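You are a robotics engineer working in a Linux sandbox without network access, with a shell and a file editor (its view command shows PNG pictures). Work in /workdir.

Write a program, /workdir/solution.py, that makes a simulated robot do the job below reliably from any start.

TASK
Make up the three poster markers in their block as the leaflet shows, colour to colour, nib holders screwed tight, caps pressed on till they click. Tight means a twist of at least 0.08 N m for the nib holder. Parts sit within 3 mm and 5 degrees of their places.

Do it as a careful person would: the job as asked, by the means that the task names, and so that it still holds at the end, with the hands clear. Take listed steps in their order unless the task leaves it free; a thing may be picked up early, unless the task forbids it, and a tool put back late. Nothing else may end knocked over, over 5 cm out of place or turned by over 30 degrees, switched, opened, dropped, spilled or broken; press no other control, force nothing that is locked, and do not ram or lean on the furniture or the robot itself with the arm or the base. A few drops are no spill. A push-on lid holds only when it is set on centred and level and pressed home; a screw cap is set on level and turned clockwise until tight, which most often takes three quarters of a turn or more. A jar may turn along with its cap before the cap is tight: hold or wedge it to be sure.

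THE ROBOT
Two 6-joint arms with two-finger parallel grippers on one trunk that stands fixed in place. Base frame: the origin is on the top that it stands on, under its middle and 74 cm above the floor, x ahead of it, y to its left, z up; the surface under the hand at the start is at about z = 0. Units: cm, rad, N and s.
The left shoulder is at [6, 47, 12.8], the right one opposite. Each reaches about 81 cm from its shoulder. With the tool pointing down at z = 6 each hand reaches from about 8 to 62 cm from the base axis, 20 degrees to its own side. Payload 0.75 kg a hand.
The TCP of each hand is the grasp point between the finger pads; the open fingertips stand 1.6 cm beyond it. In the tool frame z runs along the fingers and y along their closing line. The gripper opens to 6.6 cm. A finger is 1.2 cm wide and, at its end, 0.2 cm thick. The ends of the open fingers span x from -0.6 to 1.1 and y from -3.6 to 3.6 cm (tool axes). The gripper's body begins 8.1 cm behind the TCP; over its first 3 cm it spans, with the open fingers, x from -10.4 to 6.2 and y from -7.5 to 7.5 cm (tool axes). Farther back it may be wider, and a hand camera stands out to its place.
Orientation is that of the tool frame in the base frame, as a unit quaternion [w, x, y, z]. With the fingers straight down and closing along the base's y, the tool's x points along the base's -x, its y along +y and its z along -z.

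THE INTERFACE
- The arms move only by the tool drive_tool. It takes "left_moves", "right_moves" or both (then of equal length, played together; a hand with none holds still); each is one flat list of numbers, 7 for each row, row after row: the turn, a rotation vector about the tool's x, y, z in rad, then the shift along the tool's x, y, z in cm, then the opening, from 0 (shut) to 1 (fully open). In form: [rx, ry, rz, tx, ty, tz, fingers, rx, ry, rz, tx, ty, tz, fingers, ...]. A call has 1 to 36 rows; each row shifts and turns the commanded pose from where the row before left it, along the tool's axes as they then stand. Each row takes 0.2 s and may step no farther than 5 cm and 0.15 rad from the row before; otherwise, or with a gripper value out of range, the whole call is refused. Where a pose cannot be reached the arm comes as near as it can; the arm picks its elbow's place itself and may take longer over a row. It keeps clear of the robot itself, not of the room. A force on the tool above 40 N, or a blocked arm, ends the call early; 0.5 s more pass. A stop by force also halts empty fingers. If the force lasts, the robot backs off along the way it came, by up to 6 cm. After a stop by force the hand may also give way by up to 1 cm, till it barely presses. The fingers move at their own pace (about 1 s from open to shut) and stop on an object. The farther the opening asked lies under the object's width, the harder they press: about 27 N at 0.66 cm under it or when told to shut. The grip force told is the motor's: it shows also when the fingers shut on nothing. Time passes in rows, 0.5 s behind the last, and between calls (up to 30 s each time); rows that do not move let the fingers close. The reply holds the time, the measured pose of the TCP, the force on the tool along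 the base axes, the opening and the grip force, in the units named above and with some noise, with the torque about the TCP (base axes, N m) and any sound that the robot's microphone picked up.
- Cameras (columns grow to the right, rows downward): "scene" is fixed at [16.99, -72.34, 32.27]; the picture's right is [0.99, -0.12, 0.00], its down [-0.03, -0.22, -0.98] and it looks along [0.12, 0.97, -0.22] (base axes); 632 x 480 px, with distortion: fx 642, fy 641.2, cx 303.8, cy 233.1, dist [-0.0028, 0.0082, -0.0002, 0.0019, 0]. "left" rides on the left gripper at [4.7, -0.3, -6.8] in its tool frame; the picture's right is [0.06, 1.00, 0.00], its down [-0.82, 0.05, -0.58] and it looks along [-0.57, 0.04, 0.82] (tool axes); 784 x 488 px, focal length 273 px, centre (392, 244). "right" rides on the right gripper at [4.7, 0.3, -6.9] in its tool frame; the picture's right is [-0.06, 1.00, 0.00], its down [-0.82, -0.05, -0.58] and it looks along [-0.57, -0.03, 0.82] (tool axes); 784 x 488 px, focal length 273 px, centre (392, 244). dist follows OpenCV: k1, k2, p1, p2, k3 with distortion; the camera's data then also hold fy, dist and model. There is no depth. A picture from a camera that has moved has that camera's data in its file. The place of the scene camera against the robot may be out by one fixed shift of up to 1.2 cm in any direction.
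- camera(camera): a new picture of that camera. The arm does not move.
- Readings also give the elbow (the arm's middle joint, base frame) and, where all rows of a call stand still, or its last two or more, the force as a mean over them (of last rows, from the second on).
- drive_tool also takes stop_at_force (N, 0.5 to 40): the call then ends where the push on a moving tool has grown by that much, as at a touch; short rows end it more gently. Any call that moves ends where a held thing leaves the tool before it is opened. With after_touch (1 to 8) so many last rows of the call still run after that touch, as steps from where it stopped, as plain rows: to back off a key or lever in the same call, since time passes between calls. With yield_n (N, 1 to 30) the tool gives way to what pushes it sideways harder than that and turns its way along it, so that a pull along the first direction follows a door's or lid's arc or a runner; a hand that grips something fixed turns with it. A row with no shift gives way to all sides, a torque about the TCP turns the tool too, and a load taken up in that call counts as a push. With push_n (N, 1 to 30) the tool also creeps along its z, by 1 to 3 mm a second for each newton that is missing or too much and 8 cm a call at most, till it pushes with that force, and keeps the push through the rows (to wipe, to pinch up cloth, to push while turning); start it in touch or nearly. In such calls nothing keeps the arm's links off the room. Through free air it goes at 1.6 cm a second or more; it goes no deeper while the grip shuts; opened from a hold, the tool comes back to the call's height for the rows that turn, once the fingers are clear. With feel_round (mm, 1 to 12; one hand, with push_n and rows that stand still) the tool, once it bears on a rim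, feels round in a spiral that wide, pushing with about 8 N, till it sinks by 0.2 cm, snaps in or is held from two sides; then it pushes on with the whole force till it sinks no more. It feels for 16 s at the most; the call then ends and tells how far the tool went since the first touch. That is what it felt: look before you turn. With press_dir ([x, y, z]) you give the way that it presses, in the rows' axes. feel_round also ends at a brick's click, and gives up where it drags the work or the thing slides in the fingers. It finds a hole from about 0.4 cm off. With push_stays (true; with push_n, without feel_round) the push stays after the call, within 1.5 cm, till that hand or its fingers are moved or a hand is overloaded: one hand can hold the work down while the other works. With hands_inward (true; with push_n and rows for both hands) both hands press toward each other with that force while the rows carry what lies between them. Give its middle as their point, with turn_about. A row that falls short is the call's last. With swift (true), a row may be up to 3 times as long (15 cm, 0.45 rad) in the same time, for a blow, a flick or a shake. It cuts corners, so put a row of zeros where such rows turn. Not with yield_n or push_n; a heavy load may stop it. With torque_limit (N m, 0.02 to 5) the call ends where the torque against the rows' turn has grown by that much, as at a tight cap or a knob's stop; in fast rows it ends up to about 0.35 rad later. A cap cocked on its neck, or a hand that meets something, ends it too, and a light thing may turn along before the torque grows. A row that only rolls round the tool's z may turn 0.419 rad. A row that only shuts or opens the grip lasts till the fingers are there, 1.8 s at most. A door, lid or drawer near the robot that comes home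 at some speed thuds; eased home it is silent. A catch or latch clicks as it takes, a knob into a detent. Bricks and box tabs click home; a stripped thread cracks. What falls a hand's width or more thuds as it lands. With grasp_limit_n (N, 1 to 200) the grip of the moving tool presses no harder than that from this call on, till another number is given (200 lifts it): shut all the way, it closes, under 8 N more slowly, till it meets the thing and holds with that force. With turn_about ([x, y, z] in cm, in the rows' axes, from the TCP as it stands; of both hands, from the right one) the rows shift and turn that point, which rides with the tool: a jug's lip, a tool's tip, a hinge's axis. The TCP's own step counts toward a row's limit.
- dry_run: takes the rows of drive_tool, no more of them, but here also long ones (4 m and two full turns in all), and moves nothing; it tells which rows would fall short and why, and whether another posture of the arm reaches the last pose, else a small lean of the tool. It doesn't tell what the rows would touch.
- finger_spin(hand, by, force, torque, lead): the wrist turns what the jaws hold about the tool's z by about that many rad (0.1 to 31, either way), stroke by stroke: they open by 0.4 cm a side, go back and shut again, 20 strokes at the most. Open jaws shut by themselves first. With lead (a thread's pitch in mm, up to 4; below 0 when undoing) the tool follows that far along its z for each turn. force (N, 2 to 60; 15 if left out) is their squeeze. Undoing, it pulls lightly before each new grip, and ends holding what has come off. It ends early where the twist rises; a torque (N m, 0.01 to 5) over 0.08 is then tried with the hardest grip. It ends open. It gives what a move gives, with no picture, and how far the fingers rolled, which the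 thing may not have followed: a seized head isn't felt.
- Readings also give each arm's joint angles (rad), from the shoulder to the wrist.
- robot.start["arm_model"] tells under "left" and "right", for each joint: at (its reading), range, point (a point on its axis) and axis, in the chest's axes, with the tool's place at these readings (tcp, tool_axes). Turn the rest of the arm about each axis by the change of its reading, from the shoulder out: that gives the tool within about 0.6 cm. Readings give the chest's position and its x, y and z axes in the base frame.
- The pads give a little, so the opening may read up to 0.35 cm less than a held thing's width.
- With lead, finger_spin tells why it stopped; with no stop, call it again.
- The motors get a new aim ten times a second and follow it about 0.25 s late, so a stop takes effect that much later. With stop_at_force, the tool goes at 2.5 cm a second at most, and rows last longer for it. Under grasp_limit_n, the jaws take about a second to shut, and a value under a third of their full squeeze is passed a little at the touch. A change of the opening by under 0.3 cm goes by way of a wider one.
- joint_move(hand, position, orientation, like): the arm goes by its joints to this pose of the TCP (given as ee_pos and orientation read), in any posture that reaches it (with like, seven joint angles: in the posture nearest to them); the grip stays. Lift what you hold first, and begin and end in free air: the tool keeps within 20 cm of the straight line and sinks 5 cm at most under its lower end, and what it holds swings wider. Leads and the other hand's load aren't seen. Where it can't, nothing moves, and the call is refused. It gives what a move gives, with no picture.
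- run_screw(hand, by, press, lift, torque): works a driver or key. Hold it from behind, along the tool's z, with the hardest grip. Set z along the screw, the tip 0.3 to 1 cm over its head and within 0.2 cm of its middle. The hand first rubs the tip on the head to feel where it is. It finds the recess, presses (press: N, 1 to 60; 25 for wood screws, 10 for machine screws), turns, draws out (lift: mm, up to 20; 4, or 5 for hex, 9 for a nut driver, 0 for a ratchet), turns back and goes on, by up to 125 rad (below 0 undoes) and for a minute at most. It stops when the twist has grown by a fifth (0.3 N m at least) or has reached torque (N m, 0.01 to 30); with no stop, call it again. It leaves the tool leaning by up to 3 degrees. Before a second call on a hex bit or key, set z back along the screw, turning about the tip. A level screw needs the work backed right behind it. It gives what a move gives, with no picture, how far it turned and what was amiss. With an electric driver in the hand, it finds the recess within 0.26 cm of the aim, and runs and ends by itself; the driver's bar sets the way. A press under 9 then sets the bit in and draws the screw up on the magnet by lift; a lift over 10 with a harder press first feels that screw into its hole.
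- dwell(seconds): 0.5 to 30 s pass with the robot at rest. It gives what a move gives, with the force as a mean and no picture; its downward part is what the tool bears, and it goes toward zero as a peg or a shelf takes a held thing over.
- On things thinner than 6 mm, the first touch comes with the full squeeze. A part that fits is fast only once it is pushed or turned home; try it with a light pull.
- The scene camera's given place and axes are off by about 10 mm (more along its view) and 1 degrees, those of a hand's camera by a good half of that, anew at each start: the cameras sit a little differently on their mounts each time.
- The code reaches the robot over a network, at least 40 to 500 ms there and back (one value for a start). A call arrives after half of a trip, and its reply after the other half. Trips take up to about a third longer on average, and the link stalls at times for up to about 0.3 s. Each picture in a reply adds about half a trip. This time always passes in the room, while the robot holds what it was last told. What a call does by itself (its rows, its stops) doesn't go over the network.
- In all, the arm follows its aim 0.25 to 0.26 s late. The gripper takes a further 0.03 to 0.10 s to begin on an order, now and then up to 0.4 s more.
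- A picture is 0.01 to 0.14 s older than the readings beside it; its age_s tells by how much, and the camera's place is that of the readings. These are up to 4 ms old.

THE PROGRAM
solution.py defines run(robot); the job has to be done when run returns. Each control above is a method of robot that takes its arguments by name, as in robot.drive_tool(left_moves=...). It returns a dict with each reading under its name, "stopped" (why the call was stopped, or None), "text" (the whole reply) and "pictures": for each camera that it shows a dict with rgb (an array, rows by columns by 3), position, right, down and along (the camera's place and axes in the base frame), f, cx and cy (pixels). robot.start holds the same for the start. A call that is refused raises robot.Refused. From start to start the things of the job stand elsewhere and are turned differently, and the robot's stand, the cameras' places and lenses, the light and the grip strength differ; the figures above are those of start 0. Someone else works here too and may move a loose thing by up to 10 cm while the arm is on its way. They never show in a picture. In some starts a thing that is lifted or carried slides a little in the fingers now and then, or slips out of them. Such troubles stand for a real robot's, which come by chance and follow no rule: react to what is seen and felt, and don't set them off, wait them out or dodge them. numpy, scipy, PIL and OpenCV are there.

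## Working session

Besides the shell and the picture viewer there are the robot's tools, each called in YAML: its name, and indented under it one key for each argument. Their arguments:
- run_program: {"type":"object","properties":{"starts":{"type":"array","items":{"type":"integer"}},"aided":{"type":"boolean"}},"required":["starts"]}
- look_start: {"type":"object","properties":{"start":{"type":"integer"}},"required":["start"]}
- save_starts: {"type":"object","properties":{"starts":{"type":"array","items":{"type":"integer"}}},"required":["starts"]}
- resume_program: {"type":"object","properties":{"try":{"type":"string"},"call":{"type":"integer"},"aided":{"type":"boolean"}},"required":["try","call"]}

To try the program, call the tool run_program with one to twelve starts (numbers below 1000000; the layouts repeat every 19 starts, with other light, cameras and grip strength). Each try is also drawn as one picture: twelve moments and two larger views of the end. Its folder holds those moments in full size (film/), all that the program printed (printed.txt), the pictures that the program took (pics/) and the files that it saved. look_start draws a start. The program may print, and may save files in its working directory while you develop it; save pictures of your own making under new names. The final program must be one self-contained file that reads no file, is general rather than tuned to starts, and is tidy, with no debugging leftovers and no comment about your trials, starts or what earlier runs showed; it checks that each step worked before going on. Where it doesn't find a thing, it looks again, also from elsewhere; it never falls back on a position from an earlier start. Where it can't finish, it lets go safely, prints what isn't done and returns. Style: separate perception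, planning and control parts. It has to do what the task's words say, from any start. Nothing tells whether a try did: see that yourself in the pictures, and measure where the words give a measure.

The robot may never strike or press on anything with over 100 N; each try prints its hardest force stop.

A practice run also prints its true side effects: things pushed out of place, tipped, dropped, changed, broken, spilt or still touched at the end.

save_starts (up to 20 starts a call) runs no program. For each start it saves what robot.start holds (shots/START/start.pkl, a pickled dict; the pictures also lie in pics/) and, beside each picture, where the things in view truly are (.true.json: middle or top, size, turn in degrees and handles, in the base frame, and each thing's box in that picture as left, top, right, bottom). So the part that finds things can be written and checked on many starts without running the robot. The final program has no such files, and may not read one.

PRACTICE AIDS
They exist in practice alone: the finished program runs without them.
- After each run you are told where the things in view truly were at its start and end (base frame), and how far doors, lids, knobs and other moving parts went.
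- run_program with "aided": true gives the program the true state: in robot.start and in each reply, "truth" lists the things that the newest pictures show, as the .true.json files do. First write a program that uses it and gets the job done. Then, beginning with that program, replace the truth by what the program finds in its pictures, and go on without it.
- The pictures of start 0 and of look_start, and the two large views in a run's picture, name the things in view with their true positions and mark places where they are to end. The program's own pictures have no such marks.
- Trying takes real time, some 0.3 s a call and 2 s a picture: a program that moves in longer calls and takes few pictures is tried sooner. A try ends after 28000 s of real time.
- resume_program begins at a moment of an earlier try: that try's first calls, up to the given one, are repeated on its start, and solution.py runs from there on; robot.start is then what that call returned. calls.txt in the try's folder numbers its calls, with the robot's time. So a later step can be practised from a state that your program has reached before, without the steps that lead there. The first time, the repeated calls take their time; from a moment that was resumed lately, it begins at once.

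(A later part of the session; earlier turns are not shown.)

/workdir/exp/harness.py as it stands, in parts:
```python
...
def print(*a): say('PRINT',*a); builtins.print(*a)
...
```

View /workdir/view/b.png

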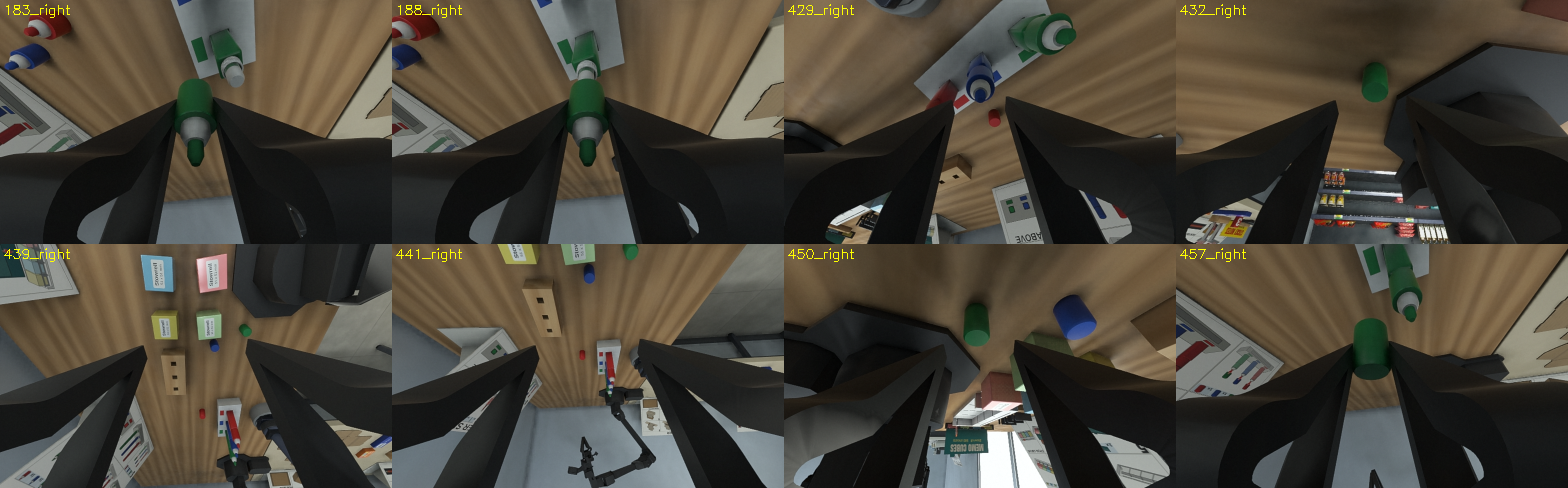

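```bash
cd /workdir && ls runs | tail -14; d=$(ls -d runs/*143* 2>/dev/null | tail -1); echo $d; ls $d; cat $d/printed.txt | head; grep -n -i -E "stop|block" $d/calls.txt | head -20; awk 'NR>=428 && NR<=440' $d/calls.txt | cut -c1-260; sed -n 1800,1822p solution.py
```

```text
057_start137
057_start140
058_start142
058_start143
058_start144
058_start145
058_start146
058_start147
058_start148
058_start149
058_start150
058_start151
058_start152
058_start153
runs/058_start143
calls.txt
film
film.png
pics
printed.txt
solution.py
Setback: the right arm was stopped.
All three markers are made up.
428 812.1 s drive_tool
429 813.9 s drive_tool
430 818.3 s drive_tool
431 818.5 s camera
432 820.5 s drive_tool
433 822.1 s drive_tool
434 823.8 s drive_tool
435 824.0 s camera
436 825.7 s drive_tool
437 827.2 s drive_tool
438 828.8 s drive_tool
439 830.9 s drive_tool
440 833.4 s drive_tool

    def room_for(self, arm, *without):
        other = self.other(arm)
        return self.scene.room(arm.held, other.held, *without).plus(arm_solids(other.chain, other.q))

    def hand(self, arm):
        """Balls that fill the hand and what it holds."""
        if arm.held:
            return np.vstack([hand_balls(arm.width), part_balls(arm.held.shape, arm.grasp)])
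        return hand_balls(max(arm.width, arm.opening * FULL_OPENING))

    def look(self, arm):
        return arm.shoot().view()

    def drive(self, arm, path, **options):
        done = arm.follow(path, **options)
        self.check_hold(arm)
        if not done:
            raise Setback(f"the {arm.side} arm was stopped")

    def check_hold(self, arm):
        part = arm.held
        if part and arm.width < arm.hold.width / 2:
```

```bash
cd /workdir && d=runs/058_start143; ls $d/pics | grep png | awk -F_ '$1>=420 && $1<=452' | tr '\n' ' '; echo; head -3 $d/calls.txt; awk 'NR>=415 && NR<=455' $d/calls.txt | cut -c1-200 | tr '\n' ';'; echo; sed -n 1630,1737p solution.py
```

```text
429_right.png 432_right.png 439_right.png 441_right.png 443_right.png 445_right.png 448_right.png 450_right.png 
1 1.3 s drive_tool
2 2.6 s drive_tool
3 2.8 s camera
415 789.9 s drive_tool;416 791.8 s drive_tool;417 794.4 s drive_tool;418 796.6 s drive_tool;419 797.5 s drive_tool;420 798.6 s drive_tool;421 800.4 s drive_tool;422 800.6 s camera;423 805.6 s drive_tool;424 805.9 s camera;425 807.6 s drive_tool;426 809.3 s drive_tool;427 810.8 s drive_tool;428 812.1 s drive_tool;429 813.9 s drive_tool;430 818.3 s drive_tool;431 818.5 s camera;432 820.5 s drive_tool;433 822.1 s drive_tool;434 823.8 s drive_tool;435 824.0 s camera;436 825.7 s drive_tool;437 827.2 s drive_tool;438 828.8 s drive_tool;439 830.9 s drive_tool;440 833.4 s drive_tool;441 834.4 s drive_tool;442 835.5 s drive_tool;443 837.2 s drive_tool;444 837.5 s camera;445 843.2 s drive_tool;446 843.4 s camera;447 845.3 s drive_tool;448 846.8 s drive_tool;449 848.1 s drive_tool;450 849.9 s drive_tool;451 853.9 s drive_tool;452 854.1 s camera;453 855.9 s drive_tool;454 856.2 s camera;455 857.9 s drive_tool;
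class Arm:
    """Drives one arm in true coordinates.

    The joints read off by fixed offsets and lag their aim by some play. The offsets come from
    the calibration; the play, and the aim that the robot holds, are learnt from every move.
    """

    def __init__(self, robot, side):
        start = robot.start
        self.robot, self.side = robot, side
        self.chain = Chain(start["arm_model"][side], np.array(start["chest position"]))
        self.offsets, self.play, self.clicked = np.zeros(6), JOINT_PLAY.copy(), False
        self.read(start)
        self.aim = self.reading.copy()
        self.opening = float(np.clip(self.width / FULL_OPENING, 0, 1))
        self.given_mount = inv(read_pose(start, side)) @ camera_pose(start["pictures"][side])
        self.mount, self.balance, self.table_tint = self.given_mount, np.ones(3), np.zeros(2)
        self.held, self.grasp, self.hold = None, None, None

    def read(self, reply):
        """Merges the joint readings with the finer reading of the tool's pose."""
        q = np.array(reply[self.side + "_joint angles"])[self.chain.used]
        tool, jac = self.chain.jacobian(q)
        read = read_pose(reply, self.side)
        weights = 1 / np.array([0.02, 0.02, 0.02, 0.0008, 0.0008, 0.0008])
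        jac = weights[:, None] * jac
        error = weights * np.r_[read[:3, 3] - tool[:3, 3], rotvec(read @ inv(tool))]
        self.reading = q + np.linalg.solve(jac.T @ jac + np.eye(6) / 0.0006 ** 2, jac.T @ error)
        self.width = reply[self.side + "_gripper_width"]
        self.torque = np.array(reply[self.side + "_wrist_torque"])
        self.clicked |= any(sound in str(reply.get("heard")) for sound in ("snap", "click"))
        self.reply = reply

    @property
    def q(self):
        return self.reading + self.offsets

    @property
    def tool(self):
        return self.chain.forward(self.q)

    def strides(self, start, end, swift):
        """The way between two joint aims in pieces that a row can take, as (aim, step of the tool)."""
        for count in itertools.count(1):
            aims = np.linspace(start, end, count + 1)
            tools = [self.chain.forward(aim) for aim in aims]
            steps = [untwist(inv(a) @ b) for a, b in zip(tools, tools[1:])]
            if all(norm(step[:3]) < ROW_SHIFT and norm(step[3:]) < ROW_TURN * (3 if swift else 1) for step in steps):
                return list(zip(aims[1:], steps))

    def send(self, aims, **options):
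        """Plays a list of joint aims; tells whether the arm went all the way."""
        rows = [row for a, b in zip([self.aim] + aims, aims) for row in self.strides(a, b, options.get("swift"))]
        for k in range(0, len(rows), MAX_ROWS):
            chunk = rows[k:k + MAX_ROWS]
            moves = [float(v) for _, step in chunk for v in (*step[3:], *step[:3], self.opening)]
            self.read(self.robot.drive_tool(**{self.side + "_moves": moves}, **options))
            if self.reply["stopped"] or "out of reach" in self.reply["text"]:
                self.aim = self.reading.copy()
                return False
            self.aim = chunk[-1][0]
        return True

    def follow(self, path, rest=True, learn=True, **options):
        """Takes the joints along a path of true angles, leading each by its play."""
        path = [q - self.offsets for q in path]
        aims, before, way = [], self.reading, np.zeros(6)
        run = np.zeros(6)
        for q in path:
            step = q - before
            now = np.where(np.abs(step) > 0.01 * DEG, np.sign(step), way)
            run = np.where(now == way, run, 0) + np.abs(step)
            aims.append(q + now * self.play)
            before, way = q, now
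        done = self.send(aims + ([aims[-1], aims[-1], path[-1]] if rest else []), **options)
        if done and learn:
            short = path[-1] - self.reading
            moved = run > 0.25 * DEG
            self.aim = self.aim - np.where(moved, 0.5, 0.3) * np.clip(short, -2 * DEG, 2 * DEG)
            self.play = np.clip(self.play + 0.15 * moved * way * short, 0.4 * JOINT_PLAY, 1.8 * JOINT_PLAY)
        return done

    def line(self, goal, step=3.0, turn=0.1, start=None):
        """Joint angles along the straight way to a pose, or None if the arm cannot follow it."""
        q = self.q if start is None else start
        here, path = self.chain.forward(q), []
        gap = untwist(inv(here) @ goal)
        count = int(max(norm(gap[:3]) / step, norm(gap[3:]) / turn)) + 1
        for k in range(1, count + 1):
            q = self.chain.inverse(between(here, goal, k / count), q)
            if q is None or self.chain.margin(q - self.offsets) < 0.02:
                return None
            path.append(q)
        return path

    def grip(self, width, rows=1, **options):
        self.opening = float(np.clip(width / FULL_OPENING, 0, 1))
        return self.send([self.aim] * rows, **options)

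    def push(self, force, rows=4, **options):
        """Presses straight down with a force."""
        down = [float(v) for v in self.tool[:3, :3].T @ -Z]
        self.send([self.aim] * rows, push_n=force, press_dir=down, **options)
        self.aim = self.reading.copy()

    def shoot(self):
        return Shot(self, self.robot.camera(camera=self.side)["pictures"][self.side])
```

```bash
cd /workdir && d=runs/058_start143; ./py - <<'E'
import os
d='/workdir/runs/058_start143'
pics=sorted(p for p in os.listdir(d+'/pics') if p.endswith('png') and not p.startswith('000'))
calls=[l.split() for l in open(d+'/calls.txt')]
cams=[c for c in calls if c[-1]=='camera']
print(len(pics),len(cams),len(calls))
for p,c in zip(pics,cams):
    if 420<=int(p[:3])<=460: print(p,c)
E
grep -n "" $d/calls.txt | sed -n 1,6p
```

```text
78 78 463
429_right.png ['383', '720.5', 's', 'camera']
432_right.png ['386', '732.5', 's', 'camera']
439_right.png ['393', '745.7', 's', 'camera']
441_right.png ['395', '748.7', 's', 'camera']
443_right.png ['397', '752.8', 's', 'camera']
445_right.png ['399', '756.5', 's', 'camera']
448_right.png ['401', '761.6', 's', 'camera']
450_right.png ['403', '767.3', 's', 'camera']
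457_right.png ['410', '782.8', 's', 'camera']
459_right.png ['412', '784.9', 's', 'camera']
1:1 1.3 s drive_tool
2:2 2.6 s drive_tool
3:3 2.8 s camera
4:4 3.2 s camera
5:5 6.6 s drive_tool
6:6 11.8 s drive_tool
```

```bash
cd /workdir && sed -n 383,394p runs/058_start143/calls.txt; cat > solution.py <<'E'
def run(robot):
    print(robot.start["stopped"])
    print(robot.start["text"][:1500])
E
```

```text
383 720.5 s camera
384 729.0 s drive_tool
385 732.3 s drive_tool
386 732.5 s camera
387 733.6 s drive_tool
388 734.5 s drive_tool
389 736.2 s drive_tool
390 738.5 s drive_tool
391 740.0 s drive_tool
392 745.4 s drive_tool
393 745.7 s camera
394 748.5 s drive_tool
```

resume_program:
  try: "058_start143"
  call: 389

```text
start 143: the program ran to its end; ended at 736 s after 0 calls; force stops 0; side effects: none; picture: runs/059_start143/film.png
truly, at the start (base frame, cm): marker block middle [13.8, 1.5, 1.7], turned 92.0 degrees; marker barrel middle [26.2, 30.2, 1.1], turned -88.0 degrees; ink cartridge middle [31.1, -22.6, 6.4], turned -94.0 degrees; marker barrel middle [28.2, 10.6, 1.1], turned -95.0 degrees; ink cartridge middle [30.8, -27.1, 6.4], turned -94.0 degrees; marker barrel middle [32.8, 23.6, 1.1], turned -88.0 degrees; ink cartridge middle [31.4, -18.1, 6.4], turned -94.0 degrees; nib holder middle [32.9, 0.3, 2.7], turned 118.0 degrees; marker cap middle [23.6, -2.2, 1.6], turned -155.0 degrees; nib holder middle [39.3, 2.1, 2.7], turned -15.0 degrees; marker cap middle [19.9, -30.5, 1.6], turned -167.0 degrees; nib holder middle [21.9, -22.6, 2.7], turned 135.0 degrees; marker cap middle [12.4, -34.2, 1.6], turned 60.0 degrees; cartridge holder middle [31.1, -22.6, 2.0], turned -94.0 degrees; marker leaflet middle [56.9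, 3.5, 13.3], turned -93.0 degrees; memo cube middle [31.0, -37.0, 2.5], turned -94.0 degrees
truly, at the end (base frame, cm): marker block middle [13.8, 1.5, 1.7], turned 92.0 degrees; marker barrel middle [14.0, -4.7, 5.9], turned 90.0 degrees; ink cartridge middle [14.1, -4.7, 7.0], turned -73.0 degrees; marker barrel middle [13.8, 1.5, 5.9], turned 90.0 degrees; ink cartridge middle [13.8, 1.5, 7.0], turned -69.0 degrees; marker barrel middle [13.6, 7.7, 5.9], turned 90.0 degrees; ink cartridge middle [13.6, 7.6, 7.0], turned -70.0 degrees; nib holder middle [14.0, -4.7, 12.7], turned 143.0 degrees; marker cap middle [23.6, -2.2, 1.6], turned -155.0 degrees; nib holder middle [13.8, 1.5, 12.7], turned -30.0 degrees; marker cap middle [19.9, -30.5, 1.6], turned -167.0 degrees; nib holder middle [13.6, 7.7, 12.7], turned 139.0 degrees; marker cap middle [12.4, -34.2, 1.6], turned 60.0 degrees; memo cube middle [21.5, -36.5, 2.5], turned -87.0 degrees; memo cube middle [21.0, -46.0, 2.5], turned -85.0 degrees; memo cube middle [31.0, -37.0, 2.5], turned -94.0 degrees
None
time_s: 736.2
left_ee_pos: [27.04, 41.24, 28.62]
left_orientation: [0.1, 0.122, 0.986, -0.05]
left_wrist_force: [0.0, 0.1, -0.3]
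left_wrist_torque: [-0.01, 0.01, 0.0]
left_gripper_width: 3.38
left_grasp_force: 0.0
left_joint angles: [0.188, -0.583, 0.0, 1.918, 0.086, 1.599, -0.047]
left_elbow: [-5.3, 49.19, 41.1]
right_ee_pos: [14.29, -33.82, 10.02]
right_orientation: [0.02, 0.99, 0.118, -0.077]
right_wrist_force: [-1.1, -0.1, -0.3]
right_wrist_torque: [-0.02, 0.03, -0.03]
right_gripper_width: 4.48
right_grasp_force: 0.1
right_joint angles: [0.904, -0.503, 0.0, 2.492, 0.084, 1.288, -2.503]
right_elbow: [0.29, -54.31, 41.99]
right joints allow a turn about the tool's z of: [5.411, -0.524]
chest position: [-0.02, 0.01, 12.8]
chest axes: [[1.0, 0.0, 0.0], [0.0, 1.0, 0.0], [0.0, 0.0, 1.0]]
```

```bash
cd /workdir && cp solution_058.py solution.py && cmp solution.py solution_058.py && echo restored; grep -n "def pick" -A48 solution.py | head -110
```

```text
restored
1957:    def pick(self, part, stance, rise):
1958-        """Grips a part as planned, after a last look at it, and lifts it."""
1959-        arm, grip = self.approach(stance), stance.grip
1960-        frame = self.sight_loose(arm, part) @ inv(part.frame) @ stance.part
1961-        if part.kind != "barrel":
1962-            frame = pose(frame[:3, 3], rot(align(stance.part[:3, 2], frame[:3, 2])) @ stance.part[:3, :3])
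1963-        tool, part.frame, arm.hold = frame @ grip.tool, frame, grip
1964-        tool = shifted(tool, max(-lowest(tool, FINGERTIPS), 0) * Z)
1965-        self.slide(arm, backed(tool, 2.2))
1966-        self.slide(arm, tool, within=0.18)
1967-        grasp = inv(arm.tool) @ frame
1968-        self.close_on(arm, part, grip.width)
1969-        arm.held, arm.grasp = part, shifted(grasp, -apply(grasp, grip.height * Z)[1] * Y)
1970-        self.scene.lifted.add(part.key)
1971-        self.slide(arm, shifted(arm.tool, rise * Z), step=1.5)
1972-
1973-    def close_on(self, arm, part, width, **options):
1974-        arm.grip(0, **options)
1975-        if abs(arm.width + 0.15 - width) > 0.3:
1976-            self.scene.forget(part)
1977-            raise Setback(f"the fingers did not close on the {part}")
1978-
1979-    def sight_loose(self, arm, part):
1980-        """The exact pose of a part that should be before the fingers."""
1981-        view, room = self.look(arm), self.scene.room(part)
1982-        fit = fit_loose(view, part, room, (24, 16, 10, 6, 4, 2))
1983-        if fit.share * paint(view, part.at(fit.pose), room)[0] < (0.15 if part.kind == "cartridge" else 0.4):
1984-            self.scene.forget(part)
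1985-            raise Setback(f"the {part} is not where it was")
1986-        return fit.pose
1987-
1988-    def sight_held(self, arm, view):
1989-        """Renews the held part's pose in the fingers; if it has slid or swung far, its way must be planned anew."""
1990-        part, grip = arm.held, arm.hold
1991-        fit = fit_held(view, part, arm.tool, arm.grasp)
1992-        if fit.share < 0.45:
1993-            grasps = [turned(arm.grasp @ pose(-slid * Z), swung * Y, grip.pad)
1994-                      for slid in np.arange(-0.9, part.shape.height - grip.height, 0.9) for swung in (-0.25, 0, 0.25)]
1995-            best = max((fit_held(view, part, arm.tool, grasp) for grasp in grasps), key=lambda f: f.share * ramp(f.count, 10, 30))
1996-            fit = best if best.share > 0.5 else fit
1997-        if fit.share > 0.3:
1998-            arm.grasp = inv(arm.tool) @ fit.pose
1999-        now = grip.become(arm.grasp)
2000-        if abs(now.height - grip.height) > 1.4 or abs(now.tilt - grip.tilt) > 18:
2001-            arm.hold = now
2002-            raise Setback(f"the {part} has shifted in the fingers")
2003-
2004-    def release(self, arm, opening):
2005-        """Eases off, opens the fingers and draws them back from the part."""
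```

```bash
cd /workdir && cat > solution.py <<'E'
def run(robot):
    print(robot.start["stopped"])
    print(robot.start["text"][:1500])
E
```

```text
(no output)
```

resume_program:
  try: "058_start143"
  call: 388

```text
start 143: the program ran to its end; ended at 735 s after 0 calls; force stops 0; side effects: none; picture: runs/060_start143/film.png
truly, at the start (base frame, cm): marker block middle [13.8, 1.5, 1.7], turned 92.0 degrees; marker barrel middle [26.2, 30.2, 1.1], turned -88.0 degrees; ink cartridge middle [31.1, -22.6, 6.4], turned -94.0 degrees; marker barrel middle [28.2, 10.6, 1.1], turned -95.0 degrees; ink cartridge middle [30.8, -27.1, 6.4], turned -94.0 degrees; marker barrel middle [32.8, 23.6, 1.1], turned -88.0 degrees; ink cartridge middle [31.4, -18.1, 6.4], turned -94.0 degrees; nib holder middle [32.9, 0.3, 2.7], turned 118.0 degrees; marker cap middle [23.6, -2.2, 1.6], turned -155.0 degrees; nib holder middle [39.3, 2.1, 2.7], turned -15.0 degrees; marker cap middle [19.9, -30.5, 1.6], turned -167.0 degrees; nib holder middle [21.9, -22.6, 2.7], turned 135.0 degrees; marker cap middle [12.4, -34.2, 1.6], turned 60.0 degrees; cartridge holder middle [31.1, -22.6, 2.0], turned -94.0 degrees; marker leaflet middle [56.9, 3.5, 13.3], turned -93.0 degrees; memo cube middle [31.0, -37.0, 2.5], turned -94.0 degrees
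truly, at the end (base frame, cm): marker block middle [13.8, 1.5, 1.7], turned 92.0 degrees; marker barrel middle [14.0, -4.7, 5.9], turned 90.0 degrees; ink cartridge middle [14.1, -4.7, 7.0], turned -73.0 degrees; marker barrel middle [13.8, 1.5, 5.9], turned 90.0 degrees; ink cartridge middle [13.8, 1.5, 7.0], turned -69.0 degrees; marker barrel middle [13.6, 7.7, 5.9], turned 90.0 degrees; ink cartridge middle [13.6, 7.6, 7.0], turned -70.0 degrees; nib holder middle [14.0, -4.7, 12.7], turned 143.0 degrees; marker cap middle [23.6, -2.2, 1.6], turned -155.0 degrees; nib holder middle [13.8, 1.5, 12.7], turned -30.0 degrees; marker cap middle [19.9, -30.5, 1.6], turned -167.0 degrees; nib holder middle [13.6, 7.7, 12.7], turned 139.0 degrees; marker cap middle [12.4, -34.2, 1.6], turned 60.0 degrees; memo cube middle [21.5, -36.5, 2.5], turned -87.0 degrees; memo cube middle [21.0, -46.0, 2.5], turned -85.0 degrees; memo cube middle [31.0, -37.0, 2.5], turned -94.0 degrees
None
time_s: 734.5
left_ee_pos: [27.04, 41.24, 28.62]
left_orientation: [0.1, 0.122, 0.986, -0.05]
left_wrist_force: [0.0, 0.1, -0.3]
left_mean force: [-0.15, 0.14, 0.03]
left_wrist_torque: [0.0, -0.01, -0.03]
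left_gripper_width: 3.38
left_grasp_force: 0.0
left_joint angles: [0.188, -0.583, 0.0, 1.918, 0.086, 1.599, -0.047]
left_elbow: [-5.32, 49.21, 41.09]
right_ee_pos: [13.42, -33.87, 5.91]
right_orientation: [0.013, 0.989, 0.124, -0.075]
right_wrist_force: [1.0, 0.2, 3.5]
right_mean force: [0.29, -0.34, 4.09]
right_wrist_torque: [-0.19, 0.21, 0.01]
right_gripper_width: 4.48
right_grasp_force: 0.1
right_joint angles: [0.937, -0.443, 0.0, 2.608, 0.103, 1.1, -2.506]
right_elbow: [1.59, -52.98, 42.49]
right joints allow a turn about the tool's z of: [0.0, -0.524]
chest position: [-0.02, 0.01, 12.8]
chest axes: [[1.0, 0.0, 0.0], [0.0, 1.0, 0.0], [0.0, 0.0, 1.0]]
```

```bash
cd /workdir && cp solution_058.py solution.py && cmp solution.py solution_058.py && echo restored
```

```text
restored
```

```bash
cd /workdir && cat > solution.py <<'E'
def run(robot):
    print(robot.start["stopped"])
    print(robot.start["text"][:1800])
E
```

```text
(no output)
```

resume_program:
  try: "058_start143"
  call: 387

```text
start 143: the program ran to its end; ended at 734 s after 0 calls; force stops 0; side effects: none; picture: runs/061_start143/film.png
truly, at the start (base frame, cm): marker block middle [13.8, 1.5, 1.7], turned 92.0 degrees; marker barrel middle [26.2, 30.2, 1.1], turned -88.0 degrees; ink cartridge middle [31.1, -22.6, 6.4], turned -94.0 degrees; marker barrel middle [28.2, 10.6, 1.1], turned -95.0 degrees; ink cartridge middle [30.8, -27.1, 6.4], turned -94.0 degrees; marker barrel middle [32.8, 23.6, 1.1], turned -88.0 degrees; ink cartridge middle [31.4, -18.1, 6.4], turned -94.0 degrees; nib holder middle [32.9, 0.3, 2.7], turned 118.0 degrees; marker cap middle [23.6, -2.2, 1.6], turned -155.0 degrees; nib holder middle [39.3, 2.1, 2.7], turned -15.0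 degrees; marker cap middle [19.9, -30.5, 1.6], turned -167.0 degrees; nib holder middle [21.9, -22.6, 2.7], turned 135.0 degrees; marker cap middle [12.4, -34.2, 1.6], turned 60.0 degrees; cartridge holder middle [31.1, -22.6, 2.0], turned -94.0 degrees; marker leaflet middle [56.9, 3.5, 13.3], turned -93.0 degrees; memo cube middle [31.0, -37.0, 2.5], turned -94.0 degrees
truly, at the end (base frame, cm): marker block middle [13.8, 1.5, 1.7], turned 92.0 degrees; marker barrel middle [14.0, -4.7, 5.9], turned 90.0 degrees; ink cartridge middle [14.1, -4.7, 7.0], turned -73.0 degrees; marker barrel middle [13.8, 1.5, 5.9], turned 90.0 degrees; ink cartridge middle [13.8, 1.5, 7.0], turned -69.0 degrees; marker barrel middle [13.6, 7.7, 5.9], turned 90.0 degrees; ink cartridge middle [13.6, 7.6, 7.0], turned -70.0 degrees; nib holder middle [14.0, -4.7, 12.7], turned 143.0 degrees; marker cap middle [23.6, -2.2, 1.6], turned -155.0 degrees; nib holder middle [13.8, 1.5, 12.7], turned -30.0 degrees; marker cap middle [19.9, -30.5, 1.6], turned -167.0 degrees; nib holder middle [13.6, 7.7, 12.7], turned 139.0 degrees; marker cap middle [12.4, -34.2, 1.6], turned 60.0 degrees; memo cube middle [21.5, -36.5, 2.5], turned -87.0 degrees; memo cube middle [21.0, -46.0, 2.5], turned -85.0 degrees; memo cube middle [31.0, -37.0, 2.5], turned -94.0 degrees
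None
time_s: 733.6
left_ee_pos: [27.04, 41.24, 28.62]
left_orientation: [0.1, 0.122, 0.986, -0.05]
left_wrist_force: [0.0, 0.1, -0.3]
left_wrist_torque: [-0.01, 0.01, 0.0]
left_gripper_width: 3.38
left_grasp_force: 0.0
left_joint angles: [0.188, -0.583, 0.0, 1.918, 0.086, 1.599, -0.047]
left_elbow: [-5.3, 49.19, 41.1]
right_ee_pos: [13.4, -33.82, 5.95]
right_orientation: [0.012, 0.989, 0.123, -0.075]
right_wrist_force: [0.5, 0.0, 4.3]
right_wrist_torque: [-0.15, 0.21, -0.01]
right_gripper_width: 4.48
right_grasp_force: 0.1
right_joint angles: [0.937, -0.443, 0.0, 2.606, 0.103, 1.101, -2.506]
right_elbow: [1.59, -53.01, 42.49]
right hand out of reach, approached as far as the arm can: row 1 (row 1: the arm would meet the robot's body; short by 1.3 cm and 0.017 rad)
right joints allow a turn about the tool's z of: [0.0, -0.524]
chest position: [-0.02, 0.01, 12.8]
chest axes: [[1.0, 0.0, 0.0], [0.0, 1.0, 0.0], [0.0, 0.0, 1.0]]
```

```bash
cd /workdir && cp solution_058.py solution.py && cmp solution.py solution_058.py && cmp solution.py runs/058_start143/solution.py && echo restored
```

```text
restored
```

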